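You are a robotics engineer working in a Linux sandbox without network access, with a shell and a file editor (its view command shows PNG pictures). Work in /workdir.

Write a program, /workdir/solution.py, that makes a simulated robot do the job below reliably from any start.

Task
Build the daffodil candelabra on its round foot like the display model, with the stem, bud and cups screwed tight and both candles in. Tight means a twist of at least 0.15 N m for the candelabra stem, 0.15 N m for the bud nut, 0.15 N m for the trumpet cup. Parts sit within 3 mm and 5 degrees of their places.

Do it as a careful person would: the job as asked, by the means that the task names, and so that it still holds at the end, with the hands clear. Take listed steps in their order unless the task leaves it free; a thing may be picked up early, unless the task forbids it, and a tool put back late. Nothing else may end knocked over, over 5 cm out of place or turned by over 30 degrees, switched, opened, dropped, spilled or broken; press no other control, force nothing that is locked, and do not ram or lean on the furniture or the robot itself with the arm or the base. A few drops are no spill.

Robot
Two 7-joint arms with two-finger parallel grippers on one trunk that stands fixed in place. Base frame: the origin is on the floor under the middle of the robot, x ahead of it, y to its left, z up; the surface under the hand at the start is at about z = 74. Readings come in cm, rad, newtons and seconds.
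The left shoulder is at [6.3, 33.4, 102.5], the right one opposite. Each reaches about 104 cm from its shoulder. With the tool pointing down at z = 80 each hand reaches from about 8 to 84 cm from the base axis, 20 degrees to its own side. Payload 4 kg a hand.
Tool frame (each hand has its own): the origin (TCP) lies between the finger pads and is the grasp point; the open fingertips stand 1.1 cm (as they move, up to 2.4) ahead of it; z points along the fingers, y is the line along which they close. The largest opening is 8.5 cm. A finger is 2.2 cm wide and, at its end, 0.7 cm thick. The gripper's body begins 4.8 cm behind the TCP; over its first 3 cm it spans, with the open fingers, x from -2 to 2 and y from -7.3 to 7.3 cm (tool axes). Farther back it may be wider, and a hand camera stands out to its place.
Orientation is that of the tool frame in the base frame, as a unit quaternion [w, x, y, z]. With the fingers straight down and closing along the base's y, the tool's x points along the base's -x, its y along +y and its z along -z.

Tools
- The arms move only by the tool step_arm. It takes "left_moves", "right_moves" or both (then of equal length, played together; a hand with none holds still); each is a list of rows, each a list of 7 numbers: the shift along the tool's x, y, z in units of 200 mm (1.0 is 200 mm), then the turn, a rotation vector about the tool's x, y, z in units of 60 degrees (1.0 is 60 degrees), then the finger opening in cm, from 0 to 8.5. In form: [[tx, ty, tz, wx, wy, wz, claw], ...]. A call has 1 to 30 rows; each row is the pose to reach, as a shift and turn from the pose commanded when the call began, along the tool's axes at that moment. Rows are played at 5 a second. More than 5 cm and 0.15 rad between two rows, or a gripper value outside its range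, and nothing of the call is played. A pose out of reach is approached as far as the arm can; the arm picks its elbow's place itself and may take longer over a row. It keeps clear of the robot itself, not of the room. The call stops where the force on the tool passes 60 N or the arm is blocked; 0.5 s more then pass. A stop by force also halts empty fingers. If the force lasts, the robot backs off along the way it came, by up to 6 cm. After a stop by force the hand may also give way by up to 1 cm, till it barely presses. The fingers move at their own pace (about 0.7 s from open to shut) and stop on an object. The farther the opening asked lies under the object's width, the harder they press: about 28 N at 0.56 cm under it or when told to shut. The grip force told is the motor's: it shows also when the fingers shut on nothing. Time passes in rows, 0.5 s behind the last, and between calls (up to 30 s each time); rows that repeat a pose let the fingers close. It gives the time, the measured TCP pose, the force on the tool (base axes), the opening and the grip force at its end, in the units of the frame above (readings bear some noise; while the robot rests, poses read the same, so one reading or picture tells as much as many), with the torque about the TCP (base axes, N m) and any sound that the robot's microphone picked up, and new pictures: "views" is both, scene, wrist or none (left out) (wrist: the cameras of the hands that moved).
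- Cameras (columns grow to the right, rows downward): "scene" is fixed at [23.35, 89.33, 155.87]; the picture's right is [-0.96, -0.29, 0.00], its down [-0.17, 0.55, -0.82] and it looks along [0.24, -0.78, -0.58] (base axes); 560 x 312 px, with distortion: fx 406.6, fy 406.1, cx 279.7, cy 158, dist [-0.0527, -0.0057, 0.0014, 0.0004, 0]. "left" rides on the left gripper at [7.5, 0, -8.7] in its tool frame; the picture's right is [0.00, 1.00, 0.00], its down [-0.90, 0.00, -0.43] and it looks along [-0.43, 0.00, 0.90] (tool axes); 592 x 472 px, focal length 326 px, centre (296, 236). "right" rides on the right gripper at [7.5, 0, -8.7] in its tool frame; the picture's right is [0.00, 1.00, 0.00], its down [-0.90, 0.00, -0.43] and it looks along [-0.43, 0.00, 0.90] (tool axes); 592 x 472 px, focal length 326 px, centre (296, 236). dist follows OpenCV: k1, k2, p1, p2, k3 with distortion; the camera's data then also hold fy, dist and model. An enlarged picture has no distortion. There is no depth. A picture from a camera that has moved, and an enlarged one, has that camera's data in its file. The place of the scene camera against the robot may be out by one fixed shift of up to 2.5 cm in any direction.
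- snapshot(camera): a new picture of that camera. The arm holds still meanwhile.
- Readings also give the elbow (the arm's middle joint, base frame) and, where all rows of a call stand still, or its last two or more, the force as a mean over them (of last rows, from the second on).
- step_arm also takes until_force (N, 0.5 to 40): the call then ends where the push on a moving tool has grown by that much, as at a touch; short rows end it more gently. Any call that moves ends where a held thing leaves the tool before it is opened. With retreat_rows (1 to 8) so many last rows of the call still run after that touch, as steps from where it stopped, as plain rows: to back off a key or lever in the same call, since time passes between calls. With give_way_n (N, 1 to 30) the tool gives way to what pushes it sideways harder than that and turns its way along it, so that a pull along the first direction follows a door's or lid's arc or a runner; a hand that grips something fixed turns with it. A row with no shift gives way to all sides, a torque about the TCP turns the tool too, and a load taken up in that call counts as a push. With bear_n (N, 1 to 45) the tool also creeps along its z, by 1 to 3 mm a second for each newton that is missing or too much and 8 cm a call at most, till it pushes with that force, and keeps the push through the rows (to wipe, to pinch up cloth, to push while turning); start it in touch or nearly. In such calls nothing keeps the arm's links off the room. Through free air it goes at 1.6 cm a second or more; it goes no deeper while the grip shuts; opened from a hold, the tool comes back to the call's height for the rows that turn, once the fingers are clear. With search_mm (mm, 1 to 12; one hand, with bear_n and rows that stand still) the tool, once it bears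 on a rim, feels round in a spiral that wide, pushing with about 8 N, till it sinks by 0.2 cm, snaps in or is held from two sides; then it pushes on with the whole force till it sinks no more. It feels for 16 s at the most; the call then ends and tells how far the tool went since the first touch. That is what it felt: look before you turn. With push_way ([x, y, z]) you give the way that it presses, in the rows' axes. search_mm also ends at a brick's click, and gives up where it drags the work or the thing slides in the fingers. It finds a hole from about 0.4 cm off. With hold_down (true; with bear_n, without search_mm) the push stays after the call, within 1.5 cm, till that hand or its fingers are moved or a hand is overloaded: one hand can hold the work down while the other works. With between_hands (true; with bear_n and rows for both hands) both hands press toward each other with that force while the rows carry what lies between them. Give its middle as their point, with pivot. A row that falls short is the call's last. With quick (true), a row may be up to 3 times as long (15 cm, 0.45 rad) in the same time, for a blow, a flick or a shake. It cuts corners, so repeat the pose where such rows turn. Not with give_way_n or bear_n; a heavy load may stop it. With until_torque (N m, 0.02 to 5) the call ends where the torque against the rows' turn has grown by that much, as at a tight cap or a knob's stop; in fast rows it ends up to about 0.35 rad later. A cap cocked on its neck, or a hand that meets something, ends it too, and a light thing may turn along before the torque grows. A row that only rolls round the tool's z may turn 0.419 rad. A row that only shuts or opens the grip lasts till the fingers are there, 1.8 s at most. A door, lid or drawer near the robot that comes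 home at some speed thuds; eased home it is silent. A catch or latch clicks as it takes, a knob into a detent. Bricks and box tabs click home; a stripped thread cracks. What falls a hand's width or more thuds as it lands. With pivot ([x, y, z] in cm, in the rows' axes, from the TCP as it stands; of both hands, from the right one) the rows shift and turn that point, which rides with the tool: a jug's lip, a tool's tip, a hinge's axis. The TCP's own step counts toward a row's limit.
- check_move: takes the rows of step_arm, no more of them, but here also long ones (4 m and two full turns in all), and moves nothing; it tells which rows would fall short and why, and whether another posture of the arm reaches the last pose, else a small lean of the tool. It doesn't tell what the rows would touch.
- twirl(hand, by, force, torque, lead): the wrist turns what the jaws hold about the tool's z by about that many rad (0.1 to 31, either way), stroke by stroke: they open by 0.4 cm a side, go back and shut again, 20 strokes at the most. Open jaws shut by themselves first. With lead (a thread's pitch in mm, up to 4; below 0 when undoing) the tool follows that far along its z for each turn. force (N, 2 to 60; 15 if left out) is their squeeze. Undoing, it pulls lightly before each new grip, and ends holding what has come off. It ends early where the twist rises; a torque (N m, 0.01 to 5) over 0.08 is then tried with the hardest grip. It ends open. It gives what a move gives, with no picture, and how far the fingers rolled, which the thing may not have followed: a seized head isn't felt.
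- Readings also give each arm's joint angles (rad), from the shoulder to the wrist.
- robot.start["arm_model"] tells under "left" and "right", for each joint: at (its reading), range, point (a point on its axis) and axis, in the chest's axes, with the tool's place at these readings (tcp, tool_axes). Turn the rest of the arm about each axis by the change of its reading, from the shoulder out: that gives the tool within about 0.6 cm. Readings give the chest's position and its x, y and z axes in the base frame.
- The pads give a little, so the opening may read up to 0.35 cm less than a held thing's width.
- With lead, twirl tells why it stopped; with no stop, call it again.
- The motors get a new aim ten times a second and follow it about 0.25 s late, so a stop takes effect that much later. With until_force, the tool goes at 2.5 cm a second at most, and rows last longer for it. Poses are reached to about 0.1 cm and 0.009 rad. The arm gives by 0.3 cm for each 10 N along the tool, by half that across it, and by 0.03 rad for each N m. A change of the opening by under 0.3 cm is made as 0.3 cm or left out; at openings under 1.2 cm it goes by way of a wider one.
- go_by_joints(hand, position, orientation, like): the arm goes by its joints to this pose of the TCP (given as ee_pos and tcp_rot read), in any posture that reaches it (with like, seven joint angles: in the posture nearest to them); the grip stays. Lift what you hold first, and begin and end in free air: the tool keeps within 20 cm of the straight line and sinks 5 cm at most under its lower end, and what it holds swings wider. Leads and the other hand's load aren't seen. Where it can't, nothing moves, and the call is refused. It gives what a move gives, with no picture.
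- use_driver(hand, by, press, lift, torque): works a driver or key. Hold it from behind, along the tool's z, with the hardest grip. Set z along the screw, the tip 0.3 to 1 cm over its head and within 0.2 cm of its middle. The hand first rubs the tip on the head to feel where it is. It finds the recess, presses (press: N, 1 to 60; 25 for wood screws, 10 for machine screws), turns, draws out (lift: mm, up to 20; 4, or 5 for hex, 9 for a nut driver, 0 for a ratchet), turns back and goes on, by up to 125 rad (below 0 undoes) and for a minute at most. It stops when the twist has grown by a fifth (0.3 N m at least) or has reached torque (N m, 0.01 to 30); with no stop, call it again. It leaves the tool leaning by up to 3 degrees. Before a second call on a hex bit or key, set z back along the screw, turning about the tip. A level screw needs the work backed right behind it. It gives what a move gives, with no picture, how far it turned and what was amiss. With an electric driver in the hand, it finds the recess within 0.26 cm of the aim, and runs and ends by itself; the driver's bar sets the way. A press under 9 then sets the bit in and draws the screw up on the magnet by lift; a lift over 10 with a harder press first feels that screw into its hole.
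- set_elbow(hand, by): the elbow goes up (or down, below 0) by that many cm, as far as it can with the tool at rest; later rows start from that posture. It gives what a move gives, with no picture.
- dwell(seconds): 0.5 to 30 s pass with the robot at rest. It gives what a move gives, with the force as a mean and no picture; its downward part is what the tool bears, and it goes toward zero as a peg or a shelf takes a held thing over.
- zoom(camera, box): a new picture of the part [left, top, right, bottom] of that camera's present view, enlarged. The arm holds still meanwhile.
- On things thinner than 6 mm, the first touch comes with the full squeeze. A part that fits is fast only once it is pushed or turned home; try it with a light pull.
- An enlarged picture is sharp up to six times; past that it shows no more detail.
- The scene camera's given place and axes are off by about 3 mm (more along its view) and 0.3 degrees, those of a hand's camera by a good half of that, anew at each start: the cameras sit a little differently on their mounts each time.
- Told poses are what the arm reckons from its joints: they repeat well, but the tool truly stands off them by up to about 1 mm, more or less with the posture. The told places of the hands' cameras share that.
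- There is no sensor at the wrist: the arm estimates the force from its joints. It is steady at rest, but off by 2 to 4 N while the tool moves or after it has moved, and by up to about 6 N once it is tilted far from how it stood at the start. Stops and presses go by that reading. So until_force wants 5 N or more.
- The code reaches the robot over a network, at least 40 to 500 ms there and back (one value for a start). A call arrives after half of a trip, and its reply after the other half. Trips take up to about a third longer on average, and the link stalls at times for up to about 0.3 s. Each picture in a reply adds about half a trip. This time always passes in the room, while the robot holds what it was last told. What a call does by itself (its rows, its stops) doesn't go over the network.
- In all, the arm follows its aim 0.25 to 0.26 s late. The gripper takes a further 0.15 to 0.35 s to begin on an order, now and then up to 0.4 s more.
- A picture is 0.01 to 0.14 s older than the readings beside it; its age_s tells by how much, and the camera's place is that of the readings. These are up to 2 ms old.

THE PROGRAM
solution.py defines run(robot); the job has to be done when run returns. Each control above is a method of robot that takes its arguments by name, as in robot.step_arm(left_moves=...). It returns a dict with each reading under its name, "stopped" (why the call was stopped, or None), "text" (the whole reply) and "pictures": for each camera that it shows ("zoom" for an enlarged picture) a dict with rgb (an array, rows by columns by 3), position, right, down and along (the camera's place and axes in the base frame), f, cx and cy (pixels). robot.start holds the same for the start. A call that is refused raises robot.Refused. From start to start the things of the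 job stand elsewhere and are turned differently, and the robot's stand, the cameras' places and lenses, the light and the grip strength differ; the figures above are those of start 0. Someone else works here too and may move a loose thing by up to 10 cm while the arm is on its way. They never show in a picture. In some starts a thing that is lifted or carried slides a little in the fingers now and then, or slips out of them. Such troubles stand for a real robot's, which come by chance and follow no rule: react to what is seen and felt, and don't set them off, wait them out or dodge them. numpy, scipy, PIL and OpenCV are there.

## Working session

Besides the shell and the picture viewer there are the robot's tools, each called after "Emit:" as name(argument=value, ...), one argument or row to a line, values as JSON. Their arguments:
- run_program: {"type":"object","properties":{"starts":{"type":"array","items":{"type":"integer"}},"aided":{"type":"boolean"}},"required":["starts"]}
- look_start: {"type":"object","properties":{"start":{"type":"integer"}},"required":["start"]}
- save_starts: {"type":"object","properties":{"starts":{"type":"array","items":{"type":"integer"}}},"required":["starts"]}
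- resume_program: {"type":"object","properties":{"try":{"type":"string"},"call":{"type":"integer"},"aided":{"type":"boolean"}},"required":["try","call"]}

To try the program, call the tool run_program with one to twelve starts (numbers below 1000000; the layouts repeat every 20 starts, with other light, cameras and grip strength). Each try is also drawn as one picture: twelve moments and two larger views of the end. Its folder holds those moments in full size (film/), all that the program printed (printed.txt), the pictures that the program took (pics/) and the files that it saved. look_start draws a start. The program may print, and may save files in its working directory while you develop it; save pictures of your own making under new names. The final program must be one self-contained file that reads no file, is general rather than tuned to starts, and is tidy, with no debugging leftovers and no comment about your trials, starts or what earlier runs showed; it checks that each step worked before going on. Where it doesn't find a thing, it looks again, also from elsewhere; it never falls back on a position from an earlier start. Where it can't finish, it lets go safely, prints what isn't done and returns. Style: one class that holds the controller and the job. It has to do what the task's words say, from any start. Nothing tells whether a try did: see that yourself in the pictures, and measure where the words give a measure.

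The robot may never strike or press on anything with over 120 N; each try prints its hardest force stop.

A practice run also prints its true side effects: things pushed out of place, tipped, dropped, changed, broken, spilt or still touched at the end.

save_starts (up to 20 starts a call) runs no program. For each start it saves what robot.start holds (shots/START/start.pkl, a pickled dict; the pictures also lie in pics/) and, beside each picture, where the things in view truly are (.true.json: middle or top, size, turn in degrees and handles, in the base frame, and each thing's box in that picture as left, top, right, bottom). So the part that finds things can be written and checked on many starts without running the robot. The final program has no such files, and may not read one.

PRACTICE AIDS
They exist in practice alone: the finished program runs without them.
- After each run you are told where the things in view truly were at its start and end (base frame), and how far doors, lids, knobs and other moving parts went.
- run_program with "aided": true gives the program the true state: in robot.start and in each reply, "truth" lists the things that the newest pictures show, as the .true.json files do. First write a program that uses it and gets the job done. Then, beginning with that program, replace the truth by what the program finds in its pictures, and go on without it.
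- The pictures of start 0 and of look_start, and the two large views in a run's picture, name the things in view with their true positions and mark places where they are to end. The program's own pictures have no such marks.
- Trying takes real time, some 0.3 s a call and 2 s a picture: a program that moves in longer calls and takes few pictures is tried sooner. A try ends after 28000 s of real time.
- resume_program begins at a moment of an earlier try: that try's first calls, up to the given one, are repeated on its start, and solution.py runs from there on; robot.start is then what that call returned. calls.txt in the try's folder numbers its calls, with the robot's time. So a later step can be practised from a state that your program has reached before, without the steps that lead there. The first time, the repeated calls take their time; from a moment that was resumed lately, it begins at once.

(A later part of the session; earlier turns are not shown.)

```bash
cd /workdir && cat src/10_geometry.py src/20_parts.py
```

```text
"""Build the daffodil candelabra on its foot. Lengths in cm, angles in rad."""
from contextlib import suppress
from copy import copy
from itertools import product
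from types import SimpleNamespace

import cv2
import numpy as np
from scipy.spatial.transform import Rotation

TABLE = 74.0
HANDS = ("left", "right")
SIDE = {"left": 1, "right": -1}
OTHER = {"left": "right", "right": "left"}
UP = np.array([0.0, 0.0, 1.0])
FINGERS_DOWN = np.diag([-1.0, 1.0, -1.0])
WIDE_OPEN = 8.5


# ---------------------------------------------------------------- poses

def unit(v):
    return v / np.maximum(np.linalg.norm(v, axis=-1, keepdims=True), 1e-9)


def wrap(angle, period=2 * np.pi):
    return (angle + period / 2) % period - period / 2


def level(angle):
    return np.array([np.cos(angle), np.sin(angle), 0.0])


def bearing(v):
    return float(np.arctan2(v[1], v[0]))


def turn(rotvec):
    return cv2.Rodrigues(np.array(rotvec, float))[0]


def rotvec_of(axes):
    return Rotation.from_matrix(axes).as_rotvec()


def pose(position=(0, 0, 0), axes=None):
    out = np.eye(4)
    out[:3, 3] = position
    if axes is not None:
        out[:3, :3] = axes
    return out


def upright(position, yaw=0.0):
    return pose(position, turn(yaw * UP))


def inverse(frame):
    return pose(-frame[:3, :3].T @ frame[:3, 3], frame[:3, :3].T)


def place(frame, points):
    return np.asarray(points, float) @ frame[:3, :3].T + frame[:3, 3]


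def shifted(frame, shift):
    return pose(frame[:3, 3] + shift, frame[:3, :3])


def swing(a, b):
    """The shortest rotation vector that takes direction a to direction b."""
    axis = np.cross(a, b)
    return unit(axis) * np.arctan2(np.linalg.norm(axis), a @ b)


def between(start, goal, stride):
    """Poses on the straight way to a goal, near enough to each other to be rows."""
    shift, rotvec = goal[:3, 3] - start[:3, 3], rotvec_of(goal[:3, :3] @ start[:3, :3].T)
    count = int(max(np.linalg.norm(shift) / stride, np.linalg.norm(rotvec) / 0.14)) + 1
    return [pose(start[:3, 3] + share * shift, turn(share * rotvec) @ start[:3, :3])
            for share in np.arange(1, count + 1) / count]


def tilt_of(frame):
    return float(np.arccos(np.clip(frame[2, 2], -1, 1)))


def tool_pose(position, yaw, lean=(0, 0, 0)):
    """Fingers down, turned by yaw, then leaned by a level rotation vector."""
    return pose(position, turn(lean) @ turn(yaw * UP) @ FINGERS_DOWN)


def yaw_and_lean(tool):
    lean = swing(-UP, tool[:3, 2])
    return bearing(turn(-lean) @ -tool[:3, 0]), lean


# ---------------------------------------------------------------- the arms

WRIST_LENGTH = 31.0
ARM_REACH = 72.0
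BEHIND_FINGERS = [2, 3, 6, 7, 8, 9, 10, 11, 12, 13]  # rows of hand_boxes


def arm_chain(start, hand):
    model = start["arm_model"][hand]
    chest = pose(start["chest position"], np.array(start["chest axes"]).T)
    return SimpleNamespace(
        side=SIDE[hand], at=np.array(model["at"]), limits=np.array(model["range"]),
        points=place(chest, model["point"]), axes=unit(np.array(model["axis"]) @ chest[:3, :3].T),
        tool=chest @ pose(model["tcp"], np.array(model["tool_axes"]).T))


def forward(chain, joints):
    """The tool's pose and each joint's point and axis."""
    axes, shift, points, ways = np.eye(3), np.zeros(3), [], []
    for point, axis, angle in zip(chain.points, chain.axes, joints - chain.at):
        points.append(axes @ point + shift)
        ways.append(axes @ axis)
        axes = axes @ turn(axis * angle)
        shift = points[-1] - axes @ point
    return pose(shift, axes) @ chain.tool, np.array(points), np.array(ways)


def to_wrist(chain, tool):
    """From the shoulder to the wrist's middle."""
    return tool[:3, 3] - WRIST_LENGTH * tool[:3, 2] - chain.points[1]


def wrist_roll(chain, tool):
    """Roughly the last joint's angle with the elbow up; clockwise from above is positive."""
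    return wrap(bearing(to_wrist(chain, tool)) + np.pi - yaw_and_lean(tool)[0])


def elbow_up_joints(chain, tool):
    """Joint angles that reach a pose with the elbow up and room to spare, or None."""
    wrist = to_wrist(chain, tool)
    if not 30 < np.linalg.norm(wrist) < ARM_REACH:
        return None
    joints = np.array([-chain.side * bearing(wrist), 0.6, 0, 1.3, 0, 1.2,
                       chain.side * wrist_roll(chain, tool)])
    free = [0, 1, 3, 4, 5, 6]
    for _ in range(20):
        now, points, ways = forward(chain, joints)
        error = np.r_[(tool[:3, 3] - now[:3, 3]) / 30, rotvec_of(tool[:3, :3] @ now[:3, :3].T)]
        if np.linalg.norm(error) < 5e-3:
            joints = wrap(joints)
            inside = np.all((joints > chain.limits[:, 0] + 0.15) & (joints < chain.limits[:, 1] - 0.15))
            return joints if inside and joints[5] > 0.3 else None
        jacobian = np.c_[np.cross(ways, now[:3, 3] - points) / 30, ways].T[:, free]
        step = np.linalg.solve(jacobian.T @ jacobian + 1e-3 * np.eye(6), jacobian.T @ error)
        joints[free] += step * min(1, 0.6 / np.abs(step).max())
    return None


def fingertip(opening):
    """How far the fingertips stand ahead of the TCP."""
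    return 2.43 - 5.7 * (1 - np.sqrt(1 - ((opening / 2 - 0.55) / 5.7) ** 2))


def hand_boxes(opening):
    """The hand in the tool frame, as rows of low corner, high corner and rounding."""
    half, tip = opening / 2, fingertip(opening)
    finger = np.array([[-1.1, half, tip - 3.75, 1.1, half + 0.7, tip, 0],
                       [-1.1, half + 0.6, tip - 3.75, 1.1, half + 1.3, tip - 0.6, 0],
                       [-1.5, half, tip - 5.2, 1.5, half + 3.6, tip - 3.75, 0],
                       [-1.9, 0.6 * half, tip - 6.8, 1.9, 5.3 + 0.52 * half, tip - 5.2, 0]])
    mirrored = finger[:, [0, 4, 2, 3, 1, 5, 6]] * [1, -1, 1, 1, -1, 1, 1]
    spread = 6.4 + 0.12 * opening
    body = [[-2.0, -spread, -9.5, 2.0, spread, -4.7, 0],
            [0, 0, -22, 0, 0, -11.5, 3.9],
            [0, 0, -33, 0, 0, -26, 5.0],
            [3.7, -1.6, -11.8, 9.9, 1.6, -7.9, 0],
            [3.5, -4.7, -16, 8.0, 4.7, -13.4, 0],
            [-5.5, -1.7, -12, -3.5, 1.7, -7.9, 0]]
    return np.vstack([finger, mirrored, body])


def box_corners(boxes):
    picks = [[x, y, z] for x in (0, 3) for y in (1, 4) for z in (2, 5)]
    return boxes[:, picks]


def clearance(tool, boxes, points):
    """The least distance from a hand's boxes to the table and to the points."""
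    heights = place(tool, box_corners(boxes))[..., 2] - boxes[:, 6:] - TABLE
    local = place(inverse(tool), points)
    local = local[(np.abs(local[:, :2]).max(1) < 16) & (local[:, 2] < boxes[:, 5].max() + 6)]
    if not len(local):
        return min(heights.min(), 6.0)
    outside = np.maximum(boxes[:, None, :3] - local, local - boxes[:, None, 3:6])
    gaps = np.linalg.norm(np.maximum(outside, 0), axis=2) + np.minimum(outside.max(2), 0) - boxes[:, 6:]
    return min(heights.min(), gaps.min(), 6.0)


def box_points(low, high, spacing=1.0):
    """Points on the faces of a box."""
    ticks = [np.linspace(a, b, max(2, int((b - a) / spacing) + 2)) for a, b in zip(low, high)]
    grid = np.stack(np.meshgrid(*ticks, indexing="ij"), -1).reshape(-1, 3)
    return grid[np.any((grid == low) | (grid == high), axis=1)]


def hand_points(opening):
    return np.vstack([box_points(box[:3] - 0.85 * box[6], box[3:6] + 0.85 * box[6], 1.6)
                      for box in hand_boxes(opening)])


# ---------------------------------------------------------------- shapes
# A part's frame lies in the middle of its underside, z up along its axis, x along its length.
# A shape is made of skins; a skin is a row of rings of points. A ring given twice is a crisp edge.

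def turned(outline, at=(0, 0, 0), count=36):
    """A skin from an outline of radius and height that runs from below, round the outside, to the top."""
    angles = np.arange(count) * 2 * np.pi / count
    return np.array([np.c_[radius * np.cos(angles), radius * np.sin(angles), np.zeros(count) + height] + at
                     for radius, height in outline])


def swept(path, section):
    """A skin along a path of x, z, half width and half thickness."""
    path = np.array(path, float)
    along = unit(np.gradient(path[:, :2], axis=0))
    return np.array([[(x - dz * thick * up, wide * aside, z + dx * thick * up) for aside, up in section]
                     for (x, z, wide, thick), (dx, dz) in zip(path, along)])


def block(low, high):
    corners = np.array([[low[0], low[1]], [high[0], low[1]], [high[0], high[1]], [low[0], high[1]]])
    middle = np.tile(corners.mean(0), (4, 1))
    return np.array([np.c_[ring, np.full(4, z)] for ring, z in
                     ((middle, low[2]), (corners, low[2]), (corners, high[2]), (middle, high[2]))])


def both_ends(*skins):
    return [skin * flip for skin in skins for flip in ((1, 1, 1), (-1, -1, 1))]


def stud(radius, base, top):
    return [(radius, base), (radius, top - 0.6 * radius), (radius - 0.09, top), (0, top)]


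def washer(bore, radius, height):
    return turned([(bore, height / 2), (bore, 0), (radius, 0), (radius, height), (bore, height), (bore, height / 2)])


def mesh_of(skins):
    """The faces of the skins, and their edges, each with the normals of the faces at its sides."""
    faces, normals, edges, sides = [], [], [], []
    for rings in skins:
        beside = np.roll(rings, -1, 1)
        normal = unit(np.cross(beside[1:] - rings[:-1], rings[1:] - beside[:-1]))
        faces.append(np.stack([rings[:-1], beside[:-1], beside[1:], rings[1:]], 2).reshape(-1, 4, 3))
        normals.append(normal.reshape(-1, 3))
        edges += [np.stack([rings[1:-1], beside[1:-1]], 2), np.stack([rings[:-1], rings[1:]], 2)]
        sides += [np.stack([normal[:-1], normal[1:]], 2), np.stack([np.roll(normal, 1, 1), normal], 2)]
    edges, sides = (np.vstack([item.reshape(-1, 2, 3) for item in items]) for items in (edges, sides))
    faces = np.vstack(faces)
    centre = (faces.min((0, 1)) + faces.max((0, 1))) / 2
    return SimpleNamespace(faces=faces, normals=np.vstack(normals), edges=edges, sides=sides, centre=centre,
                           radius=np.linalg.norm(faces - centre, axis=2).max(),
                           sharp=np.sum(sides[:, 0] * sides[:, 1], 1) < 0.75)


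def cloud_of(mesh, spacing=0.5):
    """Points all over a mesh, the outermost first."""
    shares = np.linspace(0, 1, 30 if len(mesh.faces) < 500 else 14)
    u, v = (grid.reshape(-1, 1) for grid in np.meshgrid(shares, shares))
    points = (np.c_[(1 - u) * (1 - v), u * (1 - v), u * v, (1 - u) * v] @ mesh.faces).reshape(-1, 3)
    points = points[np.argsort(-np.linalg.norm(points - points.mean(0), axis=1))]
    cells = np.floor(points / spacing) @ (1e6, 1e3, 1)
    return points[np.sort(np.unique(cells, return_index=True)[1])]


def board(*pegs):
    return [block((-11.5, -8.5, 0), (11.5, 8.5, 1.4))] + [
        turned([(radius, 1.4), (radius, top), (0, top)], (x, y, 0), 8) for x, y, radius, top in pegs]


ROUND = [(np.cos(a), np.sin(a)) for a in np.arange(14) * 2 * np.pi / 14]
FLAT = [(1, -1), (1, 1), (-1, 1), (-1, -1)]
ARM_SPAN = 8.0
ARM_TUBE = [(1.41, 0.79), (2.5, 0.52), (3.34, 0.1), (4.27, -0.64), (5.0, -1.08), (5.9, -1.22), (6.8, -1.0),
            (7.43, -0.49), (7.92, 0.39)]
LEAF = [(1.5, 0.83, 0.6), (2.18, 1.26, 0.79), (2.73, 1.69, 0.88), (3.1, 2.22, 0.9), (3.65, 3.11, 0.75),
        (4.18, 3.61, 0.55), (4.88, 3.89, 0.31), (5.62, 4.0, 0.05)]
LOBES = np.resize([3.12, 3.02, 2.86, 2.64, 2.48, 2.13, 2.48, 2.64, 2.86, 3.02], 60)
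LOBE_RISE = np.resize([0.52, 0.57, 0.56, 0.56, 0.48, 0.4, 0.48, 0.56, 0.56, 0.57], 60)

SKINS = {
    "foot": [turned([(0, 0), (5.52, 0), (5.52, 0.38), (4.99, 0.87), (4.99, 0.87), (2.5, 1.55), (1.6, 2.37),
                     (1.6, 2.37)] + stud(0.39, 2.37, 4.7), count=48)],
    "collar": [washer(0.43, 1.475, 1.37), *both_ends(swept([(*spot, 0.05) for spot in LEAF], FLAT))],
    "stem": [turned([(0, 0), (1.14, 0), (1.14, 1.25), (0.94, 1.7), (0.94, 3.65), (1.26, 4.4), (0.94, 5.2),
                     (0.95, 8.1), (1.155, 8.5)] + stud(0.39, 8.5, 10.8))],
    "arm": [washer(0.42, 1.225, 1.44), *both_ends(
        swept([(x, z, 0.47, 0.47) for x, z in ARM_TUBE], ROUND),
        turned([(0, 0.4), (0.45, 0.4), (1.1, 1.52), (1.1, 2.1)] + stud(0.295, 2.1, 3.4), (ARM_SPAN, 0, 0), 24))],
    "bud": [turned([(0, 0), (1.145, 0), (1.145, 1.17), (1.145, 1.17), (1.325, 2.0), (0.905, 3.35), (0.09, 4.2),
                    (0, 4.2)])],
    "petals": [washer(0.335, 1.395, 0.42),
               turned([(1.3, 0.07), (LOBES, LOBE_RISE - 0.1), (LOBES, LOBE_RISE), (1.3, 0.27)], count=60)],
    "cup": [turned([(0, 0), (1.24, 0), (1.24, 1.0), (1.46, 1.4), (1.45, 3.2), (np.resize([1.945, 1.78], 24), 3.8),
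                    (np.resize([1.675, 1.535], 24), 3.8), (1.08, 3.3), (1.08, 3.3), (1.08, 1.3), (0, 1.3)], count=24)],
    "candle": [turned([(0, 0), (1.04, 0), (1.04, 8.72), (0.3, 10.0), (0.07, 10.0), (0.07, 10.7), (0, 10.7)])],
    "board": board(),
    "stem board": board((0, 4.5, 0.9, 3.7), (-7.5, -5, 0.35, 2.3), (3.5, -5, 0.35, 2.7)),
    "petal board": board((-7, -4.5, 0.9, 2.6), (2.5, -4.5, 0.9, 2.6), *[(x, 4.5, 0.25, 2.2) for x in (-7, 0, 7)]),
    "candle block": [block((-6, -2.75, 0), (6, 2.75, 2.6))],
    "riser": [block((-13, -6.5, 0), (13, 6.5, 5))],
    "model": [block((-5.6, -5.6, 5), (5.6, 5.6, 11)), block((-11.3, -3.2, 11), (11.3, 3.2, 32))],
}


def shape_of(skins, colour=None, middle=0.0, period=0.0, *rests):
    """middle: the height of a point on the axis; period: the turn after which the shape repeats, 0 if it is
    round; rests: ways to stand or lie, as tilt about x in degrees and lift over the ground."""
    mesh = mesh_of(skins)
    return SimpleNamespace(mesh=mesh, cloud=cloud_of(mesh, 0.5 if np.ptp(mesh.faces) < 20 else 0.9),
                           colour=colour, middle=middle * UP, period=period, rests=rests)


# Colours are ranges of log(red / green) and log(blue / green), with the table's as zero.
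GREEN, YELLOW, LILAC = ((-0.5, -0.7), (-0.1, -0.12)), ((0, -3), (0.7, -0.42)), ((-0.02, 0.1), (0.2, 0.4))
WHITE, BRASS = ((-0.2, -0.03), (0.02, 0.16)), ((0.02, -0.65), (0.45, -0.04))
WOOD, RED = ((0.11, -0.3), (0.35, -0.06)), ((0.45, -0.1), (2, 0.5))
SHAPES = {kind: shape_of(SKINS[kind], *looks) for kind, looks in {
    "foot": (BRASS, 1.5, 0, (0, 0)),
    "collar": (GREEN, 0.7, np.pi, (0, 0), (80, 0), (145, 0)),
    "stem": (BRASS, 5.0, 0, (0, 0), (91, 0)),
    "arm": (BRASS, 0.7, np.pi, (0, 0.6), (90, 0)),
    "bud": (GREEN, 2.0, 0, (0, 0), (85, 0), (107, 0)),
    "petals": (WHITE, 0.3, np.pi / 3, (0, 1.2), (0, 0), (180, 0)),
    "cup": (YELLOW, 2.0, np.pi / 6, (0, 0), (80, 0), (180, 0)),
    "candle": (LILAC, 5.0, 0, (0, 0.6), (90, 0)),
    "board": (WOOD, 1.4, np.pi, (0, 0)),
    "stem board": (),
    "petal board": (),
    "candle block": (WOOD, 2.6, np.pi, (0, 0)),
    "riser": (RED, 5.0, np.pi, (0, 0)),
    "model": (),
}.items()}
BOARDS = {"stem board": {"arm": (0, 4.5), "stem": (-7.5, -5)},
          "petal board": {"petals 1": (-7, -4.5), "petals 2": (2.5, -4.5)}}
BOARD_SIZE = (11.5, 8.5, 1.4)


def kind_of(name):
    return name.rstrip(" 12")


def shape_named(name):
    return SHAPES[kind_of(name)]


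def pad_skins():
    """The rubber pads and the plates behind them, in the tool frame, with the fingers wide open."""
    arc = np.radians([0, 22, 45, 68, 90])
    side = np.vstack([(1.1, -2.6), np.c_[0.62 + 0.48 * np.cos(arc), 0.68 + 0.48 * np.sin(arc)]])
    rim = np.vstack([side * (-1, 1), side[::-1]])
    middle = np.tile(rim.mean(0), (len(rim), 1))
    return both_ends(*[np.array([np.insert(ring, 1, y, axis=1) for ring, y in
                                 ((middle, inner), (rim, inner), (rim, outer), (middle, outer))])
                       for inner, outer in ((4.295, 4.45), (4.45, 4.96))])


def hand_mesh(opening):
    return mesh_of([block(box[:3] - 0.05, box[3:6] + 0.05) for box in hand_boxes(opening)[:8]])


# ---------------------------------------------------------------- grips and steps

def grip(point, width, bite, yaws=None, skews=(0,), slope=0, cost=0.0):
    """Where the fingers meet a part and how far their tips go past that point. yaws: the hand's turns about
    the part's axis in degrees, None for any; slope: how far the pinched faces are turned about the part's y."""
    return SimpleNamespace(point=np.array(point, float), width=width, bite=bite, yaws=yaws, skews=skews,
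                           slope=np.radians(slope), cost=cost)


GRIPS = {
    "foot": [grip((0, 0, 3.7), 0.8, 1.0)],
    "collar": [grip((0, 0, 0.85), 3.0, 0.6, (0, 180), (0, 15, -15, 30, -30, 42, -42)),
               *[grip((end * 3.2, 0, 2.4), 0.15, 0.6, (90, 270), slope=end * 33, cost=6) for end in (1, -1)]],
    "stem": [grip((0, 0, 8.2), 2.3, 1.4)],
    "arm": [grip((0, 0, 0.8), 2.5, 0.8, (0, 180), (0, 15, -15)),
            *[grip((end * ARM_SPAN, 0, 1.8), 2.2, 0.7, (90, 270), cost=6) for end in (1, -1)]],
    "bud": [grip((0, 0, 2.0), 2.6, 1.0)],
    "petals": [grip((0, 0, 0.4), 5.4, 0.8, range(0, 360, 60))],
    "cup": [grip((0, 0, 2.8), 3.3, 1.0)],
    "candle": [grip((0, 0, 7.8), 2.1, 1.4)],
}


def step_of(base, at, tip, drop=0.0, turns=0):
    """A part's seat on its base; how far the stud's tip or the cup's rim lies above the seat; how far above it
    the part comes to rest on its thread; and the turns from there to the seat."""
    return SimpleNamespace(base=base, at=np.array(at, float), tip=tip, drop=drop, turns=turns)


STEPS = {
    "collar": step_of("foot", (0, 0, 2.4), 2.3),
    "stem": step_of("foot", (0, 0, 3.8), 0.9, 0.38, 3),
    "arm": step_of("stem", (0, 0, 8.5), 2.3),
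    "bud": step_of("stem", (0, 0, 10.0), 0.8, 0.6, 6),
    "petals 1": step_of("arm", (ARM_SPAN, 0, 2.1), 1.3),
    "cup 1": step_of("arm", (ARM_SPAN, 0, 2.5), 0.9, 0.3, 3),
    "petals 2": step_of("arm", (-ARM_SPAN, 0, 2.1), 1.3),
    "cup 2": step_of("arm", (-ARM_SPAN, 0, 2.5), 0.9, 0.3, 3),
    "candle 1": step_of("cup 1", (0, 0, 1.3), 2.5),
    "candle 2": step_of("cup 2", (0, 0, 1.3), 2.5),
}
```

```bash
cd /workdir && cat src/30_vision.py
```

```text
# ---------------------------------------------------------------- matching shapes to pictures

def view_of(rgb, f, centre, frame, cover=(), tint=(0.08, -0.12)):
    """A picture with its camera, made ready for matching. cover: meshes with poses that hide things in it."""
    lab = cv2.cvtColor(rgb.astype(np.float32) / 255, cv2.COLOR_RGB2Lab) * np.float32([1, 1.4, 1.4])
    lab = cv2.GaussianBlur(lab, (0, 0), 1.0)
    grain = np.median(np.linalg.norm(lab[:, 2:] - lab[:, :-2], axis=2))
    logs = np.log(cv2.GaussianBlur(rgb.astype(np.float32), (0, 0), 0.8) + 6)
    return SimpleNamespace(rgb=rgb, lab=lab, grain=grain + 0.4, chroma=logs[..., ::2] - logs[..., 1:2],
                           tint=np.array(tint), f=f, centre=np.array(centre) - 0.5, frame=frame, cover=list(cover))


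def project(view, points):
    local = (points - view.frame[:3, 3]) @ view.frame[:3, :3]
    return view.centre + view.f * local[..., :2] / np.maximum(local[..., 2:], 1.0)


def in_picture(view, pixels, margin=3):
    return np.all((pixels > margin) & (pixels < np.array(view.rgb.shape[1::-1]) - 1 - margin), axis=-1)


def hidden(view, points, mesh, frame):
    """Which of the points a mesh hides from the camera."""
    eye = place(inverse(frame), view.frame[:3, 3])
    height = np.sum((eye - mesh.faces.mean(1)) * mesh.normals, 1)
    front = height > 0
    corners, pixels = project(view, place(frame, mesh.faces[front])), project(view, points)
    low, high = corners.min(1), corners.max(1)
    point, face = np.nonzero((pixels[:, None, 0] >= low[:, 0]) & (pixels[:, None, 0] <= high[:, 0])
                             & (pixels[:, None, 1] >= low[:, 1]) & (pixels[:, None, 1] <= high[:, 1]))
    spokes = corners[face] - pixels[point, None]
    onward = np.roll(spokes, -1, 1)
    inside = np.all(spokes[..., 0] * onward[..., 1] - spokes[..., 1] * onward[..., 0] <= 1e-6, axis=1)
    rays = eye - place(inverse(frame), points[point])
    reach = height[front][face] / np.maximum(np.sum(rays * mesh.normals[front][face], 1), 1e-9)
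    before = (1 - reach) * np.linalg.norm(rays, axis=1) > 0.15
    return np.isin(np.arange(len(points)), point[inside & before])


def outline(view, mesh, frame, count=None):
    """Points on the edges that a shape shows to a camera, and the edges' normals in the picture."""
    eye = place(inverse(frame), view.frame[:3, 3])
    facing = np.einsum("ijk,ik->ij", mesh.sides, eye - mesh.edges.mean(1)) > 0
    edges = place(frame, mesh.edges[(facing[:, 0] != facing[:, 1]) | (mesh.sharp & facing[:, 0])])
    runs = np.diff(project(view, edges), axis=1)[:, 0]
    lengths = np.minimum(np.linalg.norm(runs, axis=1), 1500)
    ends = np.cumsum(lengths)
    spacing = ends[-1] / count if count else 5.0
    marks = np.arange(spacing / 2, ends[-1], spacing)
    edge = np.searchsorted(ends, marks)
    shares = ((ends[edge] - marks) / lengths[edge])[:, None]
    points = edges[edge, 0] * shares + edges[edge, 1] * (1 - shares)
    seen = ~hidden(view, points, mesh, frame)
    return points[seen], unit(runs[edge[seen], ::-1] * (1, -1))


def uncovered(view, points, cover):
    seen = in_picture(view, project(view, points))
    rays = unit(points - view.frame[:3, 3])
    for mesh, frame in [*cover, *view.cover]:
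        toward = place(frame, mesh.centre) - view.frame[:3, 3]
        doubtful = seen & (toward @ toward - (rays @ toward) ** 2 < mesh.radius ** 2)
        if doubtful.any():
            seen[doubtful] = ~hidden(view, points[doubtful], mesh, frame)
    return seen


def edge_strength(view, slope):
    return (slope ** 2 / (slope ** 2 + (2.5 * view.grain) ** 2)) ** 1.5


def edges_across(view, pixels, normals, reach):
    """Where and how strongly the picture has edges along each normal."""
    steps = np.arange(-reach - 2, reach + 3, dtype=float)
    along = normals[:, ::-1] * (1, -1)
    strips = 0
    for aside in (-2, 0, 2):
        spots = ((pixels + aside * along)[:, None] + steps[:, None] * normals[:, None]).astype(np.float32)
        strips = strips + cv2.remap(view.lab, spots, None, cv2.INTER_LINEAR, borderMode=cv2.BORDER_REPLICATE) / 3
    slope = np.linalg.norm(strips[:, 2:] - strips[:, :-2], axis=2)
    left, mid, right = slope[:, :-2], slope[:, 1:-1], slope[:, 2:]
    offsets = steps[2:-2] + np.clip((right - left) / np.maximum(2 * (2 * mid - left - right), 1e-6), -0.5, 0.5)
    return offsets, np.where((mid >= left) & (mid > right), edge_strength(view, mid), 0)


def fit(views, mesh, frame, spread, pivot=(0, 0, 0), cover=(), near=None, reach=0.3, axes=None):
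    """Move a shape till its edges lie on those in the pictures. Gives its pose and the share of edges found.

    spread is how far the pose may be out: shifts of the pivot along, and turns about, the axes.
    With near, only edges that near to the pivot count."""
    axes = np.eye(3) if axes is None else axes
    origin, change, first = place(frame, pivot), np.zeros(6), frame
    firmness = np.diag(1 / np.maximum(spread, 1e-5) ** 2)
    scales = [view.f / np.linalg.norm(origin - view.frame[:3, 3]) for view in views]
    support = 0.0
    for width in (reach, reach / 2, reach / 4, 0.0):
        span = int(max(width * max(scales), 4))
        found = []
        for view in views:
            if not in_picture(view, project(view, place(frame, mesh.centre)), -view.f * mesh.radius / 15):
                continue
            points, normals = outline(view, mesh, frame)
            seen = uncovered(view, points, cover)
            if near:
                seen &= np.linalg.norm(points - place(frame, pivot), axis=1) < near
            points, normals = points[seen], normals[seen]
            if len(points) < 8:
                continue
            pixels = project(view, points)
            motions = [np.broadcast_to(axis, points.shape) for axis in axes.T]
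            motions += [np.cross(axis, points - place(frame, pivot)) for axis in axes.T]
            slopes = np.stack([np.sum((project(view, points + 1e-3 * motion) - pixels) * normals, 1) * 1e3
                               for motion in motions], 1)
            found.append((slopes, *edges_across(view, pixels, normals, span)))
        if not found:
            return frame, 0.0
        slopes, offsets, strength = (np.vstack(items) for items in zip(*found))
        step = np.zeros(6)
        for blur in np.geomspace(max(span / 2.5, 1.2), max(span / 6, 1.0), 8):
            misses = offsets - (slopes @ step)[:, None]
            votes = strength * np.exp(-0.5 * (misses / blur) ** 2)
            weights = votes / (votes.sum(1, keepdims=True) + 0.25) / (12 * blur ** 2)
            step += np.linalg.solve((slopes.T * weights.sum(1)) @ slopes + firmness,
                                    slopes.T @ np.sum(weights * misses, 1) - firmness @ (change + step))
        change += step
        rotation = turn(axes @ change[3:]) @ first[:3, :3]
        frame = pose(origin + axes @ change[:3] - rotation @ pivot, rotation)
        tolerance = max(1.2, 0.03 * max(scales))
        support = np.mean(np.max(strength * np.exp(-0.5 * (misses / tolerance) ** 2), axis=1))
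    return frame, float(support)


# ---------------------------------------------------------------- searching for shapes

def clues(view, colour, blur, cover):
    """Four maps: edges (two, by their doubled angle), where the colour is, and what is in sight."""
    across, down = (cv2.Sobel(view.lab, -1, dx, 1 - dx, ksize=1) for dx in (1, 0))
    field = np.sum((across + 1j * down) ** 2, axis=2)
    slope, way = np.sqrt(np.abs(field)), np.exp(0.5j * np.angle(field))
    grid, step = np.dstack(np.indices(slope.shape, np.float32)[::-1]), np.dstack([way.real, way.imag])
    ridge = np.all([slope >= cv2.remap(slope, grid + sign * step, None, cv2.INTER_LINEAR) for sign in (1, -1)], 0)
    field = way ** 2 * ridge * edge_strength(view, slope)
    edges = cv2.GaussianBlur(np.dstack([field.real, field.imag]), (0, 0), blur) * blur * 2.5
    edges /= np.maximum(np.linalg.norm(edges, axis=2, keepdims=True), 1)
    coloured = np.all((view.chroma > view.tint + colour[0]) & (view.chroma < view.tint + colour[1]), axis=2)
    sight = np.ones(slope.shape, np.uint8)
    for mesh, frame in [*cover, *view.cover]:
        for face in project(view, place(frame, mesh.faces)):
            cv2.fillConvexPoly(sight, face.astype(np.int32), 0)
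    return (np.dstack([edges, coloured, sight]) * sight[..., None]).astype(np.float32)


def read_off(view, maps, points, shifts):
    """The maps' values at the points, for each shift of them."""
    axes = view.frame[:3, :3]
    x, y, z = (np.add.outer(np.float32(shifts @ axis), np.float32((points - view.frame[:3, 3]) @ axis))
               for axis in axes.T)
    scale = np.float32(view.f) / np.maximum(z, 1)
    column, row = np.float32(view.centre)
    return cv2.remap(maps, x * scale + column, y * scale + row, cv2.INTER_NEAREST)


def rests_of(shape, step):
    """For each way to rest: the height of the middle over the ground, and the axes at each yaw."""
    rests, radius = [], np.linalg.norm(shape.cloud[0] - shape.middle)
    for tilt, lift in shape.rests:
        axes = turn([np.radians(tilt), 0, 0])
        period = shape.period if tilt % 180 == 0 else 2 * np.pi
        yaws = np.linspace(0, period, int(period * radius / (1.6 * step)) + 1, endpoint=False)
        rests.append((lift - np.min((shape.cloud - shape.middle) @ axes[2]), [turn(yaw * UP) @ axes for yaw in yaws]))
    return rests


def all_attitudes(shape, step):
    """Axes for every way in which a shape can be turned."""
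    spacing = max(2.2 * step / np.linalg.norm(shape.cloud[0] - shape.middle), 0.2)
    count = int(4 * np.pi / spacing ** 2)
    rolls = np.linspace(0, shape.period, int(shape.period / spacing) + 1, endpoint=False)
    return [turn(2.4 * k * UP) @ turn([np.arccos(1 - (2 * k + 1) / count), 0, 0]) @ turn(roll * UP)
            for k in range(count) for roll in rolls]


def grid_of(low, high, step):
    ticks = [np.arange(a, b + 1e-6, step) for a, b in zip(low, high)]
    return np.stack(np.meshgrid(*ticks), -1).reshape(-1, 3)


def search(views, shape, spots, rests, step, cover=()):
    """Try a shape at each of the spots in each way to rest. Gives scores with poses, the best first."""
    body = shape.cloud[np.linspace(0, len(shape.cloud) - 1, 25).astype(int)] - shape.middle
    distances = [np.percentile(np.linalg.norm(spots - view.frame[:3, 3], axis=1), 20) for view in views]
    maps = [clues(view, shape.colour, max(0.5 * step * view.f / distance, 1.2), cover)
            for view, distance in zip(views, distances)]
    tiles = np.floor((spots[:, :2] - spots[:, :2].min(0)) / (0.4 * min(distances))) @ (1000, 1)
    found = []
    for (height, turns), tile in product(rests, np.unique(tiles)):
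        middles = spots[tiles == tile] + height * UP
        hints = np.array([read_off(view, picture, body @ turns[0].T, middles)[..., 2].mean(1)
                          for view, picture in zip(views, maps)])
        middles = middles[hints.max(0) > 0.1]
        if not len(middles):
            continue
        centre = middles.mean(0)
        for axes in turns:
            sums = np.zeros((len(middles), 4))
            for view, picture, hint in zip(views, maps, hints.max(1)):
                if hint > 0.03:
                    points, normals = outline(view, shape.mesh, pose(centre - axes @ shape.middle, axes), 70)
                    doubled = (normals @ (1, 1j)) ** 2
                    values = read_off(view, picture, np.vstack([points - centre, body @ axes.T]), middles)
                    weights = np.zeros((len(points) + len(body), 4, 4), np.float32)
                    weights[:len(points), :2, 0] = np.c_[doubled.real, doubled.imag] / len(points)
                    weights[:len(points), 3, 1] = 1 / len(points)
                    weights[len(points):, 2:, 2:] = np.eye(2) / len(body)
                    sums += values.reshape(len(middles), -1) @ weights.reshape(-1, 4)
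            edges, rim_seen, coloured, body_seen = sums.T
            scores = edges / (rim_seen + 0.2) + 0.3 * coloured / (body_seen + 0.2)
            for _ in range(2):
                best = np.argmax(scores)
                found.append((scores[best], pose(middles[best] - axes @ shape.middle, axes)))
                scores[np.linalg.norm(middles - middles[best], axis=1) < 2.5] = -1
    return sorted(found, key=lambda item: -item[0])


def distinct(found, shape, count):
    """The best of the poses that a search gave, without those that are much the same."""
    kept = []
    for score, frame in found[:400]:
        marks = place(frame, [shape.middle, shape.middle + 3 * UP])
        if score > 0.6 * found[0][0] and all(np.linalg.norm(marks - other) > 0.9 for _, _, other in kept):
            kept.append((score, frame, marks))
    return [(score, frame) for score, frame, _ in kept[:count]]
```

```bash
cd /workdir && cat src/50_control.py
```

```text
# ---------------------------------------------------------------- the robot and the job

# The hand camera in the tool frame: columns are the picture's right, its down and the view.
CAMERA = pose((7.54, 0.03, -8.74), np.array([[0, -0.9023, -0.4311], [1, 0, 0], [0, -0.4311, 0.9023]]))
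SURVEY = (("right", 47, -32, -90), ("left", 48, 8, 0), ("left", 47, 10, 90), ("left", 47, 32, 90),
          ("right", 47, -10, -90))
SECOND_SURVEY = (("right", 46, -40, -45), ("right", 48, -8, 0), ("right", 38, -18, -130), ("left", 38, 18, 130),
                 ("left", 46, 42, 45))
SURVEY_HEIGHT = TABLE + 39
WORK_AREA = ((16, -62, TABLE), (92, 66, TABLE))
GOOD_FIT = 0.5
GOOD_MERIT = 0.85
HOLD_OPENING = 5.0
TWIST_LIMIT = 0.4
TIGHT = 0.15
ARM_LEAD = np.radians(1.5)  # screwing turns the arm back against the leaves by a few degrees
ATTEMPTS = 14


def rows_to(tool, poses, opening):
    """The rows for step_arm that lead from where the tool is through the poses."""
    rows, last = [], np.zeros(3)
    for goal in poses:
        step = inverse(tool) @ goal
        rotvec = rotvec_of(step[:3, :3])
        if rotvec @ last < 0 and np.linalg.norm(last) > 2:
            rotvec -= 2 * np.pi * unit(rotvec)
        last = rotvec
        rows.append([*map(float, step[:3, 3] / 20), *map(float, rotvec * 3 / np.pi), float(opening)])
    return rows


def roll_rows(first, last, pace, opening, sink=0.0):
    """Rows that roll the tool from one angle to another; it sinks by so much for each rad."""
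    angles = np.linspace(first, last, int(abs(last - first) / pace) + 2)[1:]
    return [[0, 0, float(sink * max(angle, first) / 20), 0, 0, float(angle * 3 / np.pi), float(opening)]
            for angle in angles]


def ball(centre, radius):
    return centre + radius * np.vstack([np.eye(3), -np.eye(3)])


def distance(a, b):
    return float(np.linalg.norm(a[:3, 3] - b[:3, 3]))


class CandelabraBuilder:
    """A step that goes wrong raises RuntimeError; the job then backs off, looks again and goes on from there."""

    def __init__(self, robot):
        self.robot = robot
        self.state = robot.start
        self.chains = {hand: arm_chain(robot.start, hand) for hand in HANDS}
        self.claw = {hand: WIDE_OPEN for hand in HANDS}
        self.load = {hand: None for hand in HANDS}
        self.mount = {}
        self.tint = {}
        self.reading_error = {hand: pose() for hand in HANDS}
        self.active = "left"
        self.poses = {}
        self.built = ["foot"]
        self.mislaid = set()
        self.shunned = []
        self.turned = {}
        self.table_area = None
        self.direction = None

    # ------------------------------------------------------------ moving

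    def call(self, control, **arguments):
        try:
            reply = getattr(self.robot, control)(**arguments)
        except self.robot.Refused as refusal:
            raise RuntimeError(f"{control} was refused: {refusal}") from refusal
        if "left_ee_pos" in reply:
            self.state = reply
        return reply

    def tool(self, hand):
        w, x, y, z = self.state[hand + "_tcp_rot"]
        reading = pose(self.state[hand + "_ee_pos"], Rotation.from_quat([x, y, z, w]).as_matrix())
        return reading @ self.reading_error[hand]

    def opening(self, hand):
        return self.state[hand + "_gripper_width"]

    def step(self, hand, rows, **options):
        """Play rows and watch the load. True if the touch or twist that was asked for ended them."""
        stopped = self.call("step_arm", **{hand + "_moves": rows}, **options)["stopped"] or ""
        load = self.load[hand]
        if load:
            self.poses[load.name] = self.tool(hand) @ load.frame
            if "left the tool" in stopped or self.opening(hand) < 0.5 * load.width - 0.2:
                self.load[hand] = None
                self.poses[load.name][2, 3] = TABLE
                self.mislaid.add(load.name)
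                raise RuntimeError("it slipped out of the fingers")
        if stopped and not options:
            raise RuntimeError(f"the {hand} arm was stopped")
        return bool(stopped)

    def play(self, hand, poses, **options):
        for first in range(0, len(poses), 30):
            some = poses[first:first + 30]
            if self.step(hand, rows_to(self.tool(hand), some, self.claw[hand]), **options):
                return True
            miss = inverse(self.tool(hand)) @ some[-1]
            if np.linalg.norm(miss[:3, 3]) > 1.0 or np.linalg.norm(rotvec_of(miss[:3, :3])) > 0.06:
                self.shunned.append(poses[-1])
                raise RuntimeError(f"the {hand} arm fell short")
        return False

    def line(self, hand, goal, stride=3.0, **options):
        return self.play(hand, between(self.tool(hand), goal, stride), **options)

    def settle(self, hand, goal):
        """Take out what the last move fell short by."""
        for _ in range(2):
            error = inverse(self.tool(hand)) @ goal
            if np.linalg.norm(error[:3, 3]) > 0.04 or np.linalg.norm(rotvec_of(error[:3, :3])) > 0.005:
                self.line(hand, goal)

    def feel_way(self, hand, goal, stride, force):
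        """Go straight to a pose, but end at a touch. A stop that the next try gets past was no touch."""
        for _ in range(4):
            before = self.tool(hand)
            touched = self.line(hand, goal, stride, until_force=force)
            if not touched or distance(self.tool(hand), goal) < 0.3 or distance(self.tool(hand), before) < 0.15:
                return

    def set_claw(self, hand, opening):
        self.claw[hand] = float(np.clip(opening, 0, WIDE_OPEN))
        self.step(hand, [[0, 0, 0, 0, 0, 0, self.claw[hand]]])

    def back_off(self, hand, length=5.0):
        self.line(hand, self.tool(hand) @ pose((0, 0, -length)), 1.5)

    def obstacles(self, without=(), hand=None):
        """Points on all that is known to be there; with a hand given, on the other hand too."""
        clouds = [place(frame, shape_named(name).cloud) for name, frame in self.poses.items()
                  if name not in without and name not in self.mislaid and not self.holder_of(name)]
        if hand:
            clouds.append(place(self.tool(OTHER[hand]), hand_points(self.opening(OTHER[hand]))))
        return np.vstack(clouds + [np.zeros((1, 3))])

    def holder_of(self, name):
        return next((hand for hand, load in self.load.items() if load and load.name == name), None)

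    def bulk(self, hand, opening):
        """The hand's boxes at an opening, or as it is with one more round its load."""
        load = self.load[hand]
        if load is None:
            return hand_boxes(opening)
        cloud = place(load.frame, shape_named(load.name).cloud)
        return np.vstack([hand_boxes(load.width), [*cloud.min(0), *cloud.max(0), 0]])

    def within_reach(self, hand, tool):
        wrist = to_wrist(self.chains[hand], tool)
        spread = np.linalg.norm(wrist[:2])
        excess = spread - np.sqrt(max(ARM_REACH ** 2 - wrist[2] ** 2, 1))
        return shifted(tool, -max(excess, 0) * np.r_[wrist[:2], 0] / spread)

    def route(self, hand, goal):
        """Poses from here to the goal: straight if there is room, else over what is in the way."""
        chain, ends = self.chains[hand], []
        joints = elbow_up_joints(chain, goal)
        rolls = (chain.side * self.state[hand + "_joint angles"][6],
                 wrist_roll(chain, goal) if joints is None else chain.side * joints[6])
        for tool, roll in zip((self.tool(hand), goal), rolls):
            yaw, lean = yaw_and_lean(tool)
            about = bearing(to_wrist(chain, tool)) + np.pi - roll
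            ends.append(np.r_[tool[:3, 3], about + wrap(yaw - about), lean])
        boxes, points = self.bulk(hand, self.claw[hand]), self.obstacles(hand=hand)
        stride = 3.0 if self.load[hand] else 4.2
        end_gaps = [clearance(tool, boxes, points) for tool in (self.tool(hand), goal)]
        best = (-np.inf, None)
        for rise in (None, 0, 3, 6, 10, 14, 19, 25, 32):
            corners = list(ends)
            if rise is not None:
                corners[1:1] = [np.r_[end[:2], max(ends[0][2], ends[1][2]) + rise, end[3:]] for end in ends]
            stations = [corners[0]]
            for a, b in zip(corners[:-1], corners[1:]):
                angle = abs(b[3] - a[3]) + np.linalg.norm(b[4:] - a[4:])
                count = int(np.ceil(max(np.linalg.norm(b[:3] - a[:3]) / stride, angle / 0.135)))
                stations += list(np.linspace(a, b, count + 1)[1:])
            poses = [self.within_reach(hand, tool_pose(s[:3], s[3], s[4:])) for s in stations]
            halves = [pose((a[:3, 3] + b[:3, 3]) / 2, b[:3, :3]) for a, b in zip(poses, poses[1:])]
            spare = np.inf
            for tool in poses[1:] + halves:
                wanted = min([2.0] + [gap + 0.3 * np.linalg.norm(tool[:2, 3] - end[:2]) - 0.2
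                                      for gap, end in zip(end_gaps, ends)])
                spare = min(spare, clearance(tool, boxes, points) - wanted)
                if spare <= best[0]:
                    break
            if spare > best[0]:
                best = (spare, [self.tool(hand), *poses[1:-1], goal])
            if spare >= 0:
                break
        return [step for a, b in zip(best[1], best[1][1:]) for step in between(a, b, 4.8)]

    def can_follow(self, hand, poses):
        some = poses[::-(len(poses) // 30 + 1)][::-1]
        rows = rows_to(self.tool(hand), some, self.claw[hand])
        return "fall short" not in self.call("check_move", **{hand + "_moves": rows})["text"]

    def travel(self, hand, goal, opening=WIDE_OPEN):
        """Go to a pose round what is in the way. An empty hand arrives with the given opening."""
        self.claw[hand] = min(self.claw[hand], opening)
        poses = self.route(hand, goal)
        if not self.can_follow(hand, poses):
            self.unwind(hand)
            poses = self.route(hand, goal)
            if not self.can_follow(hand, poses):
                self.shunned.append(goal)
                raise RuntimeError(f"the {hand} arm has no way there")
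        self.play(hand, poses)
        if not self.load[hand] and self.claw[hand] < opening:
            self.set_claw(hand, opening)

    def unwind(self, hand):
        """Rise above everything and take up the usual posture."""
        home = shifted(self.home(hand), 12 * UP)
        rise = max(home[2, 3] - self.tool(hand)[2, 3], 0)
        poses = [self.within_reach(hand, tool) for tool in
                 between(self.tool(hand), shifted(self.tool(hand), rise * UP), 3.0)]
        self.step(hand, rows_to(self.tool(hand), poses, self.claw[hand]))
        if self.tool(hand)[2, 3] > home[2, 3] - 6:
            x, y, z, w = map(float, Rotation.from_matrix(home[:3, :3]).as_quat())
            self.call("go_by_joints", hand=hand, position=home[:3, 3].tolist(), orientation=[w, x, y, z],
                      like=elbow_up_joints(self.chains[hand], home).tolist())

    @staticmethod
    def home(hand):
        return tool_pose((32, SIDE[hand] * 42, TABLE + 30), np.pi + SIDE[hand] * 0.5)

    def park(self, hand):
        if distance(self.tool(hand), self.home(hand)) > 2:
            self.travel(hand, self.home(hand))

    def use(self, hand):
        """Give one hand the table."""
        self.park(OTHER[hand])
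        self.active = hand

    def effort(self, hand, tool):
        """How awkward a pose is for the arm: infinite if it is too far off, high if it went wrong before."""
        chain = self.chains[hand]
        wrist, roll = to_wrist(chain, tool), abs(wrist_roll(chain, tool))
        stretch = np.linalg.norm(wrist)
        if stretch > ARM_REACH or abs(wrist[1] + chain.points[1][1]) > 70:
            return np.inf
        mishaps = sum(distance(tool, bad) < 7 and np.linalg.norm(tool[:3, :3] - bad[:3, :3]) < 0.4
                      for bad in self.shunned)
        return (max(0, stretch - 64) / 8 + max(0, 38 - stretch) / 6 + 0.15 * roll + 1.5 * max(0, roll - 2.0)
                + max(0, -chain.side * tool[1, 3]) / 25 + 2 * mishaps)

    def reaches(self, hand, *tools):
        return all(elbow_up_joints(self.chains[hand], tool) is not None for tool in tools)

    # ------------------------------------------------------------ looking

    def picture(self, hand, points=None):
        """A view by a hand's camera; enlarged to take in the points if there are any."""
        if points is None:
            picture = self.call("snapshot", camera=hand)["pictures"][hand]
        else:
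            lens = self.robot.start["pictures"][hand]
            size = np.array(lens["rgb"].shape[1::-1])
            local = place(inverse(self.tool(hand) @ self.mount.get(hand, CAMERA)), np.reshape(points, (-1, 3)))
            pixels = np.clip(lens["f"] * local[:, :2] / np.maximum(local[:, 2:], 1) + (lens["cx"], lens["cy"]), 0, size)
            half = size * np.clip(0.52 * np.max(np.ptp(pixels, axis=0) / size), 1 / 12, 0.498)
            middle = np.clip((pixels.min(0) + pixels.max(0)) / 2, half, size - half)
            box = np.r_[middle - half, middle + half].tolist()
            picture = self.call("zoom", camera=hand, box=box)["pictures"]["zoom"]
        tool = pose(picture["position"], np.c_[picture["right"], picture["down"], picture["along"]]) @ inverse(CAMERA)
        self.reading_error[hand] = self.reading_error[hand] @ inverse(self.tool(hand)) @ tool
        cover = [(hand_mesh(self.opening(each)), self.tool(each)) for each in HANDS
                 if each == hand or distance(self.tool(each), tool) < 25]
        if self.load[hand]:
            cover.append((shape_named(self.load[hand].name).mesh, tool @ self.load[hand].frame))
        return view_of(picture["rgb"], picture["f"], (picture["cx"], picture["cy"]),
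                       tool @ self.mount.get(hand, CAMERA), cover, self.tint.get(hand, (0, 0)))

    def calibrate(self, hand):
        """Find how the camera truly sits, from where it sees the finger pads."""
        views = [self.picture(hand, ball(place(self.tool(hand), (0, side * 4.8, -0.8)), 2.6)) for side in (1, -1)]
        for view in views:
            view.frame, view.cover = CAMERA, []
        pads, support = fit(views, mesh_of(pad_skins()), pose(), [0.3] * 3 + [0.003] * 3, reach=0.5)
        if support > GOOD_FIT:
            self.mount[hand] = inverse(pads) @ CAMERA

    def survey(self, stations):
        """Views of the whole table from high above."""
        taken = []
        for hand, x, y, yaw in stations:
            if abs(self.tool(OTHER[hand])[1, 3] - y) < 30:
                self.park(OTHER[hand])
            self.travel(hand, tool_pose((x, y, SURVEY_HEIGHT), np.radians(yaw)))
            if hand not in self.mount and not self.load[hand]:
                self.calibrate(hand)
            view = self.picture(hand)
            if hand not in self.tint:
                table = grid_of((34, -40, TABLE), (66, 45, TABLE), 1.0)
                columns, rows = project(view, table[uncovered(view, table, [])]).astype(int).T
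                view.tint = self.tint[hand] = np.median(view.chroma[rows, columns], axis=0)
            taken.append(view)
        return taken

    def viewpoints(self, hand, centre, yaw, heights, aside):
        """Two tool poses, side by side, from which the camera sees a point."""
        boxes, points = self.bulk(hand, WIDE_OPEN), self.obstacles(hand=hand)
        options = [(abs(extra) * 0.5 + abs(ahead - 5.5) * 0.06 + height * 0.1 + lean * 3, yaw + extra, ahead, height, lean)
                   for extra in np.radians(np.arange(-180, 180, 20)) for ahead in (2.0, 5.5, 9.0)
                   for height in heights for lean in (0, 0.3, 0.6)]
        best = (np.inf, None)
        for cost, angle, ahead, height, lean in sorted(options):
            if cost >= best[0]:
                break
            axes = tool_pose((0, 0, 0), angle, -lean * level(angle + np.pi / 2))[:3, :3]
            tools = [pose(centre - axes @ (CAMERA[:3, 3] + (-ahead, side, height)), axes) for side in (aside, -aside)]
            cost += max(self.effort(hand, tool) for tool in tools)
            if (cost < best[0] and all(clearance(tool, boxes, points) > 1.8 for tool in tools)
                    and self.reaches(hand, *tools)):
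                best = (cost, tools)
        if best[1] is None:
            raise RuntimeError("there is no place to look from")
        return sorted(best[1], key=lambda tool: distance(tool, self.tool(hand)))

    def look(self, hand, centre, radius, yaw=None):
        """Two views of a ball round a point: from close by, or from higher up if the ball is large."""
        self.use(hand)
        yaw = yaw_and_lean(self.tool(hand))[0] if yaw is None else yaw
        heights, aside = ((17, 20, 24, 29, 36), 6.5) if radius < 13 else ((34, 40, 46), 8.0)
        views = []
        for tool in self.viewpoints(hand, centre, yaw, heights, aside):
            self.travel(hand, tool)
            views.append(self.picture(hand, ball(centre, radius)))
        return views

    def shape(self, name):
        """A thing's shape; the foot's takes in all that is built on it."""
        if name != "foot" or len(self.built) == 1:
            return shape_named(name)
        back = inverse(self.poses["foot"])
        skins = [place(back @ self.poses[part], skin) for part in self.built for skin in SKINS[kind_of(part)]]
        return shape_of(skins, BRASS, 1.5, 2 * np.pi, (0, 0))

    def middle(self, name):
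        return place(self.poses[name], shape_named(name).middle)

    def cover(self, name, low=True):
        """Meshes with poses of the other things that may hide a thing; low ones only if asked for."""
        own = self.built if name == "foot" else [name]
        return [(shape_named(other).mesh, frame) for other, frame in self.poses.items()
                if other not in own and other not in self.mislaid and not self.holder_of(other)
                and (low or "board" not in other and other != "candle block")]

    def on_ground(self, spots):
        """The spots, raised where they lie over a board."""
        spots = spots.copy()
        for name, frame in self.poses.items():
            if "board" in name:
                spots[np.all(np.abs(place(inverse(frame), spots)[:, :2]) < BOARD_SIZE[:2], axis=1), 2] += BOARD_SIZE[2]
        return spots

    def best_fit(self, views, name, guesses, reach=0.4):
        """The pose that suits the views best, of those that the guesses lead to, and its support."""
        shape, loose = self.shape(name), name in STEPS
        spread = [0.4, 0.4, 0.3, 0.12, 0.12, 0.15] if loose else [0.5, 0.5, 0.15, 0.002, 0.002, 0.08]
        cover = [(mesh, frame) for mesh, frame in self.cover(name) if distance(frame, guesses[0]) < 30]
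        return max((fit(views, shape.mesh, guess, spread, shape.middle, cover, reach=reach) for guess in guesses),
                   key=lambda result: result[1])

    def spot(self, views, name, low, high):
        """Search wide views for a thing between two corners of the table. Gives its pose, or None."""
        shape, step = self.shape(name), 0.4 if name in STEPS else 0.8
        spots = grid_of(low, high, step)
        if name in STEPS:
            spreads = [np.linalg.norm(spots[:, :2] - chain.points[1][:2], axis=1) for chain in self.chains.values()]
            spots = self.on_ground(spots[np.min(spreads, axis=0) < ARM_REACH + 6])
        best = (GOOD_MERIT, None)
        for rest in rests_of(shape, step):
            found = search(views, shape, spots, [rest], step, self.cover(name, low=name not in STEPS))
            for score, guess in distinct(found, shape, 4):
                if score + 0.9 > best[0]:
                    frame, support = self.best_fit(views, name, [guess], 2 * step)
                    points = place(frame, shape.cloud[::len(shape.cloud) // 40])
                    in_sight = sum(uncovered(view, points, self.cover(name)).mean() for view in views)
                    merit = score + support * min(1, in_sight / 0.6)
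                    if merit > best[0]:
                        best = (merit, frame)
            if best[0] > GOOD_MERIT + 0.3:
                break
        return best[1]

    def match(self, views, name):
        """A thing's pose in close views, if it is about where it was: at rest, or else turned any way."""
        shape, middle = self.shape(name), self.middle(name)
        frame, support = self.best_fit(views, name, [self.poses[name]])
        if name == "foot" and support > GOOD_FIT + 0.1:
            return frame
        rests = rests_of(shape, 0.25 if name in STEPS else 0.5)
        spots = grid_of(np.r_[middle[:2] - 2, TABLE], np.r_[middle[:2] + 2, TABLE], 0.2)
        trials = [(self.on_ground(spots) if name in STEPS else spots, rests, 0.25)]
        if name in STEPS:
            trials.append((grid_of(middle - (2, 2, 1.2), middle + 2, 0.4), [(0, all_attitudes(shape, 0.45))], 0.45))
        for spots, rests, step in trials:
            found = search(views, shape, spots, rests, step, self.cover(name, low=False))
            guesses = [frame] + [guess for _, guess in distinct(found, shape, 4)]
            frame, support = self.best_fit(views, name, guesses, 2 * step)
            if support > GOOD_FIT + 0.08:
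                break
        return frame if support > GOOD_FIT else None

    def set_pose(self, name, frame):
        """Note where a thing is; what is built moves with the foot."""
        self.mislaid.discard(name)
        if name != "foot" or name not in self.poses:
            self.poses[name] = frame
            return
        change = upright(frame[:3, 3], bearing(frame[:3, 0])) @ inverse(self.poses["foot"])
        self.poses.update({part: change @ self.poses[part] for part in self.built})

    def find(self, name, stance):
        """Measure where a thing is, and search ever wider for it if it has gone. Gives the close views.

        stance() tells the hand to look with, the point and radius to look at, and the hand's best yaw."""
        for scope in ("there", "near", "table", "table again")[name in self.mislaid:]:
            if scope == "near":
                centre = np.r_[self.middle(name)[:2], TABLE]
                hand = self.active if self.load[self.active] or abs(centre[1]) < 12 else HANDS[int(centre[1] < 0)]
                frame = self.spot(self.look(hand, centre + 2 * UP, 19), name, centre - (17, 17, 0), centre + (17, 17, 0))
            elif scope != "there":
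                frame = self.spot(self.survey(SURVEY if scope == "table" else SECOND_SURVEY), name, *WORK_AREA)
            else:
                frame = self.poses[name]
            for _ in range(3):
                if frame is None:
                    break
                self.set_pose(name, frame)
                hand, centre, radius, yaw = stance()
                views = self.look(hand, centre, radius, yaw)
                frame, before = self.match(views, name), self.middle(name)
                if frame is not None and np.linalg.norm(place(frame, shape_named(name).middle) - before) < 1.2:
                    self.set_pose(name, frame)
                    return views
                if frame is None:
                    self.shunned.append(self.tool(hand))
        self.mislaid.add(name)
        raise LookupError(f"the {name} is nowhere to be seen")
```

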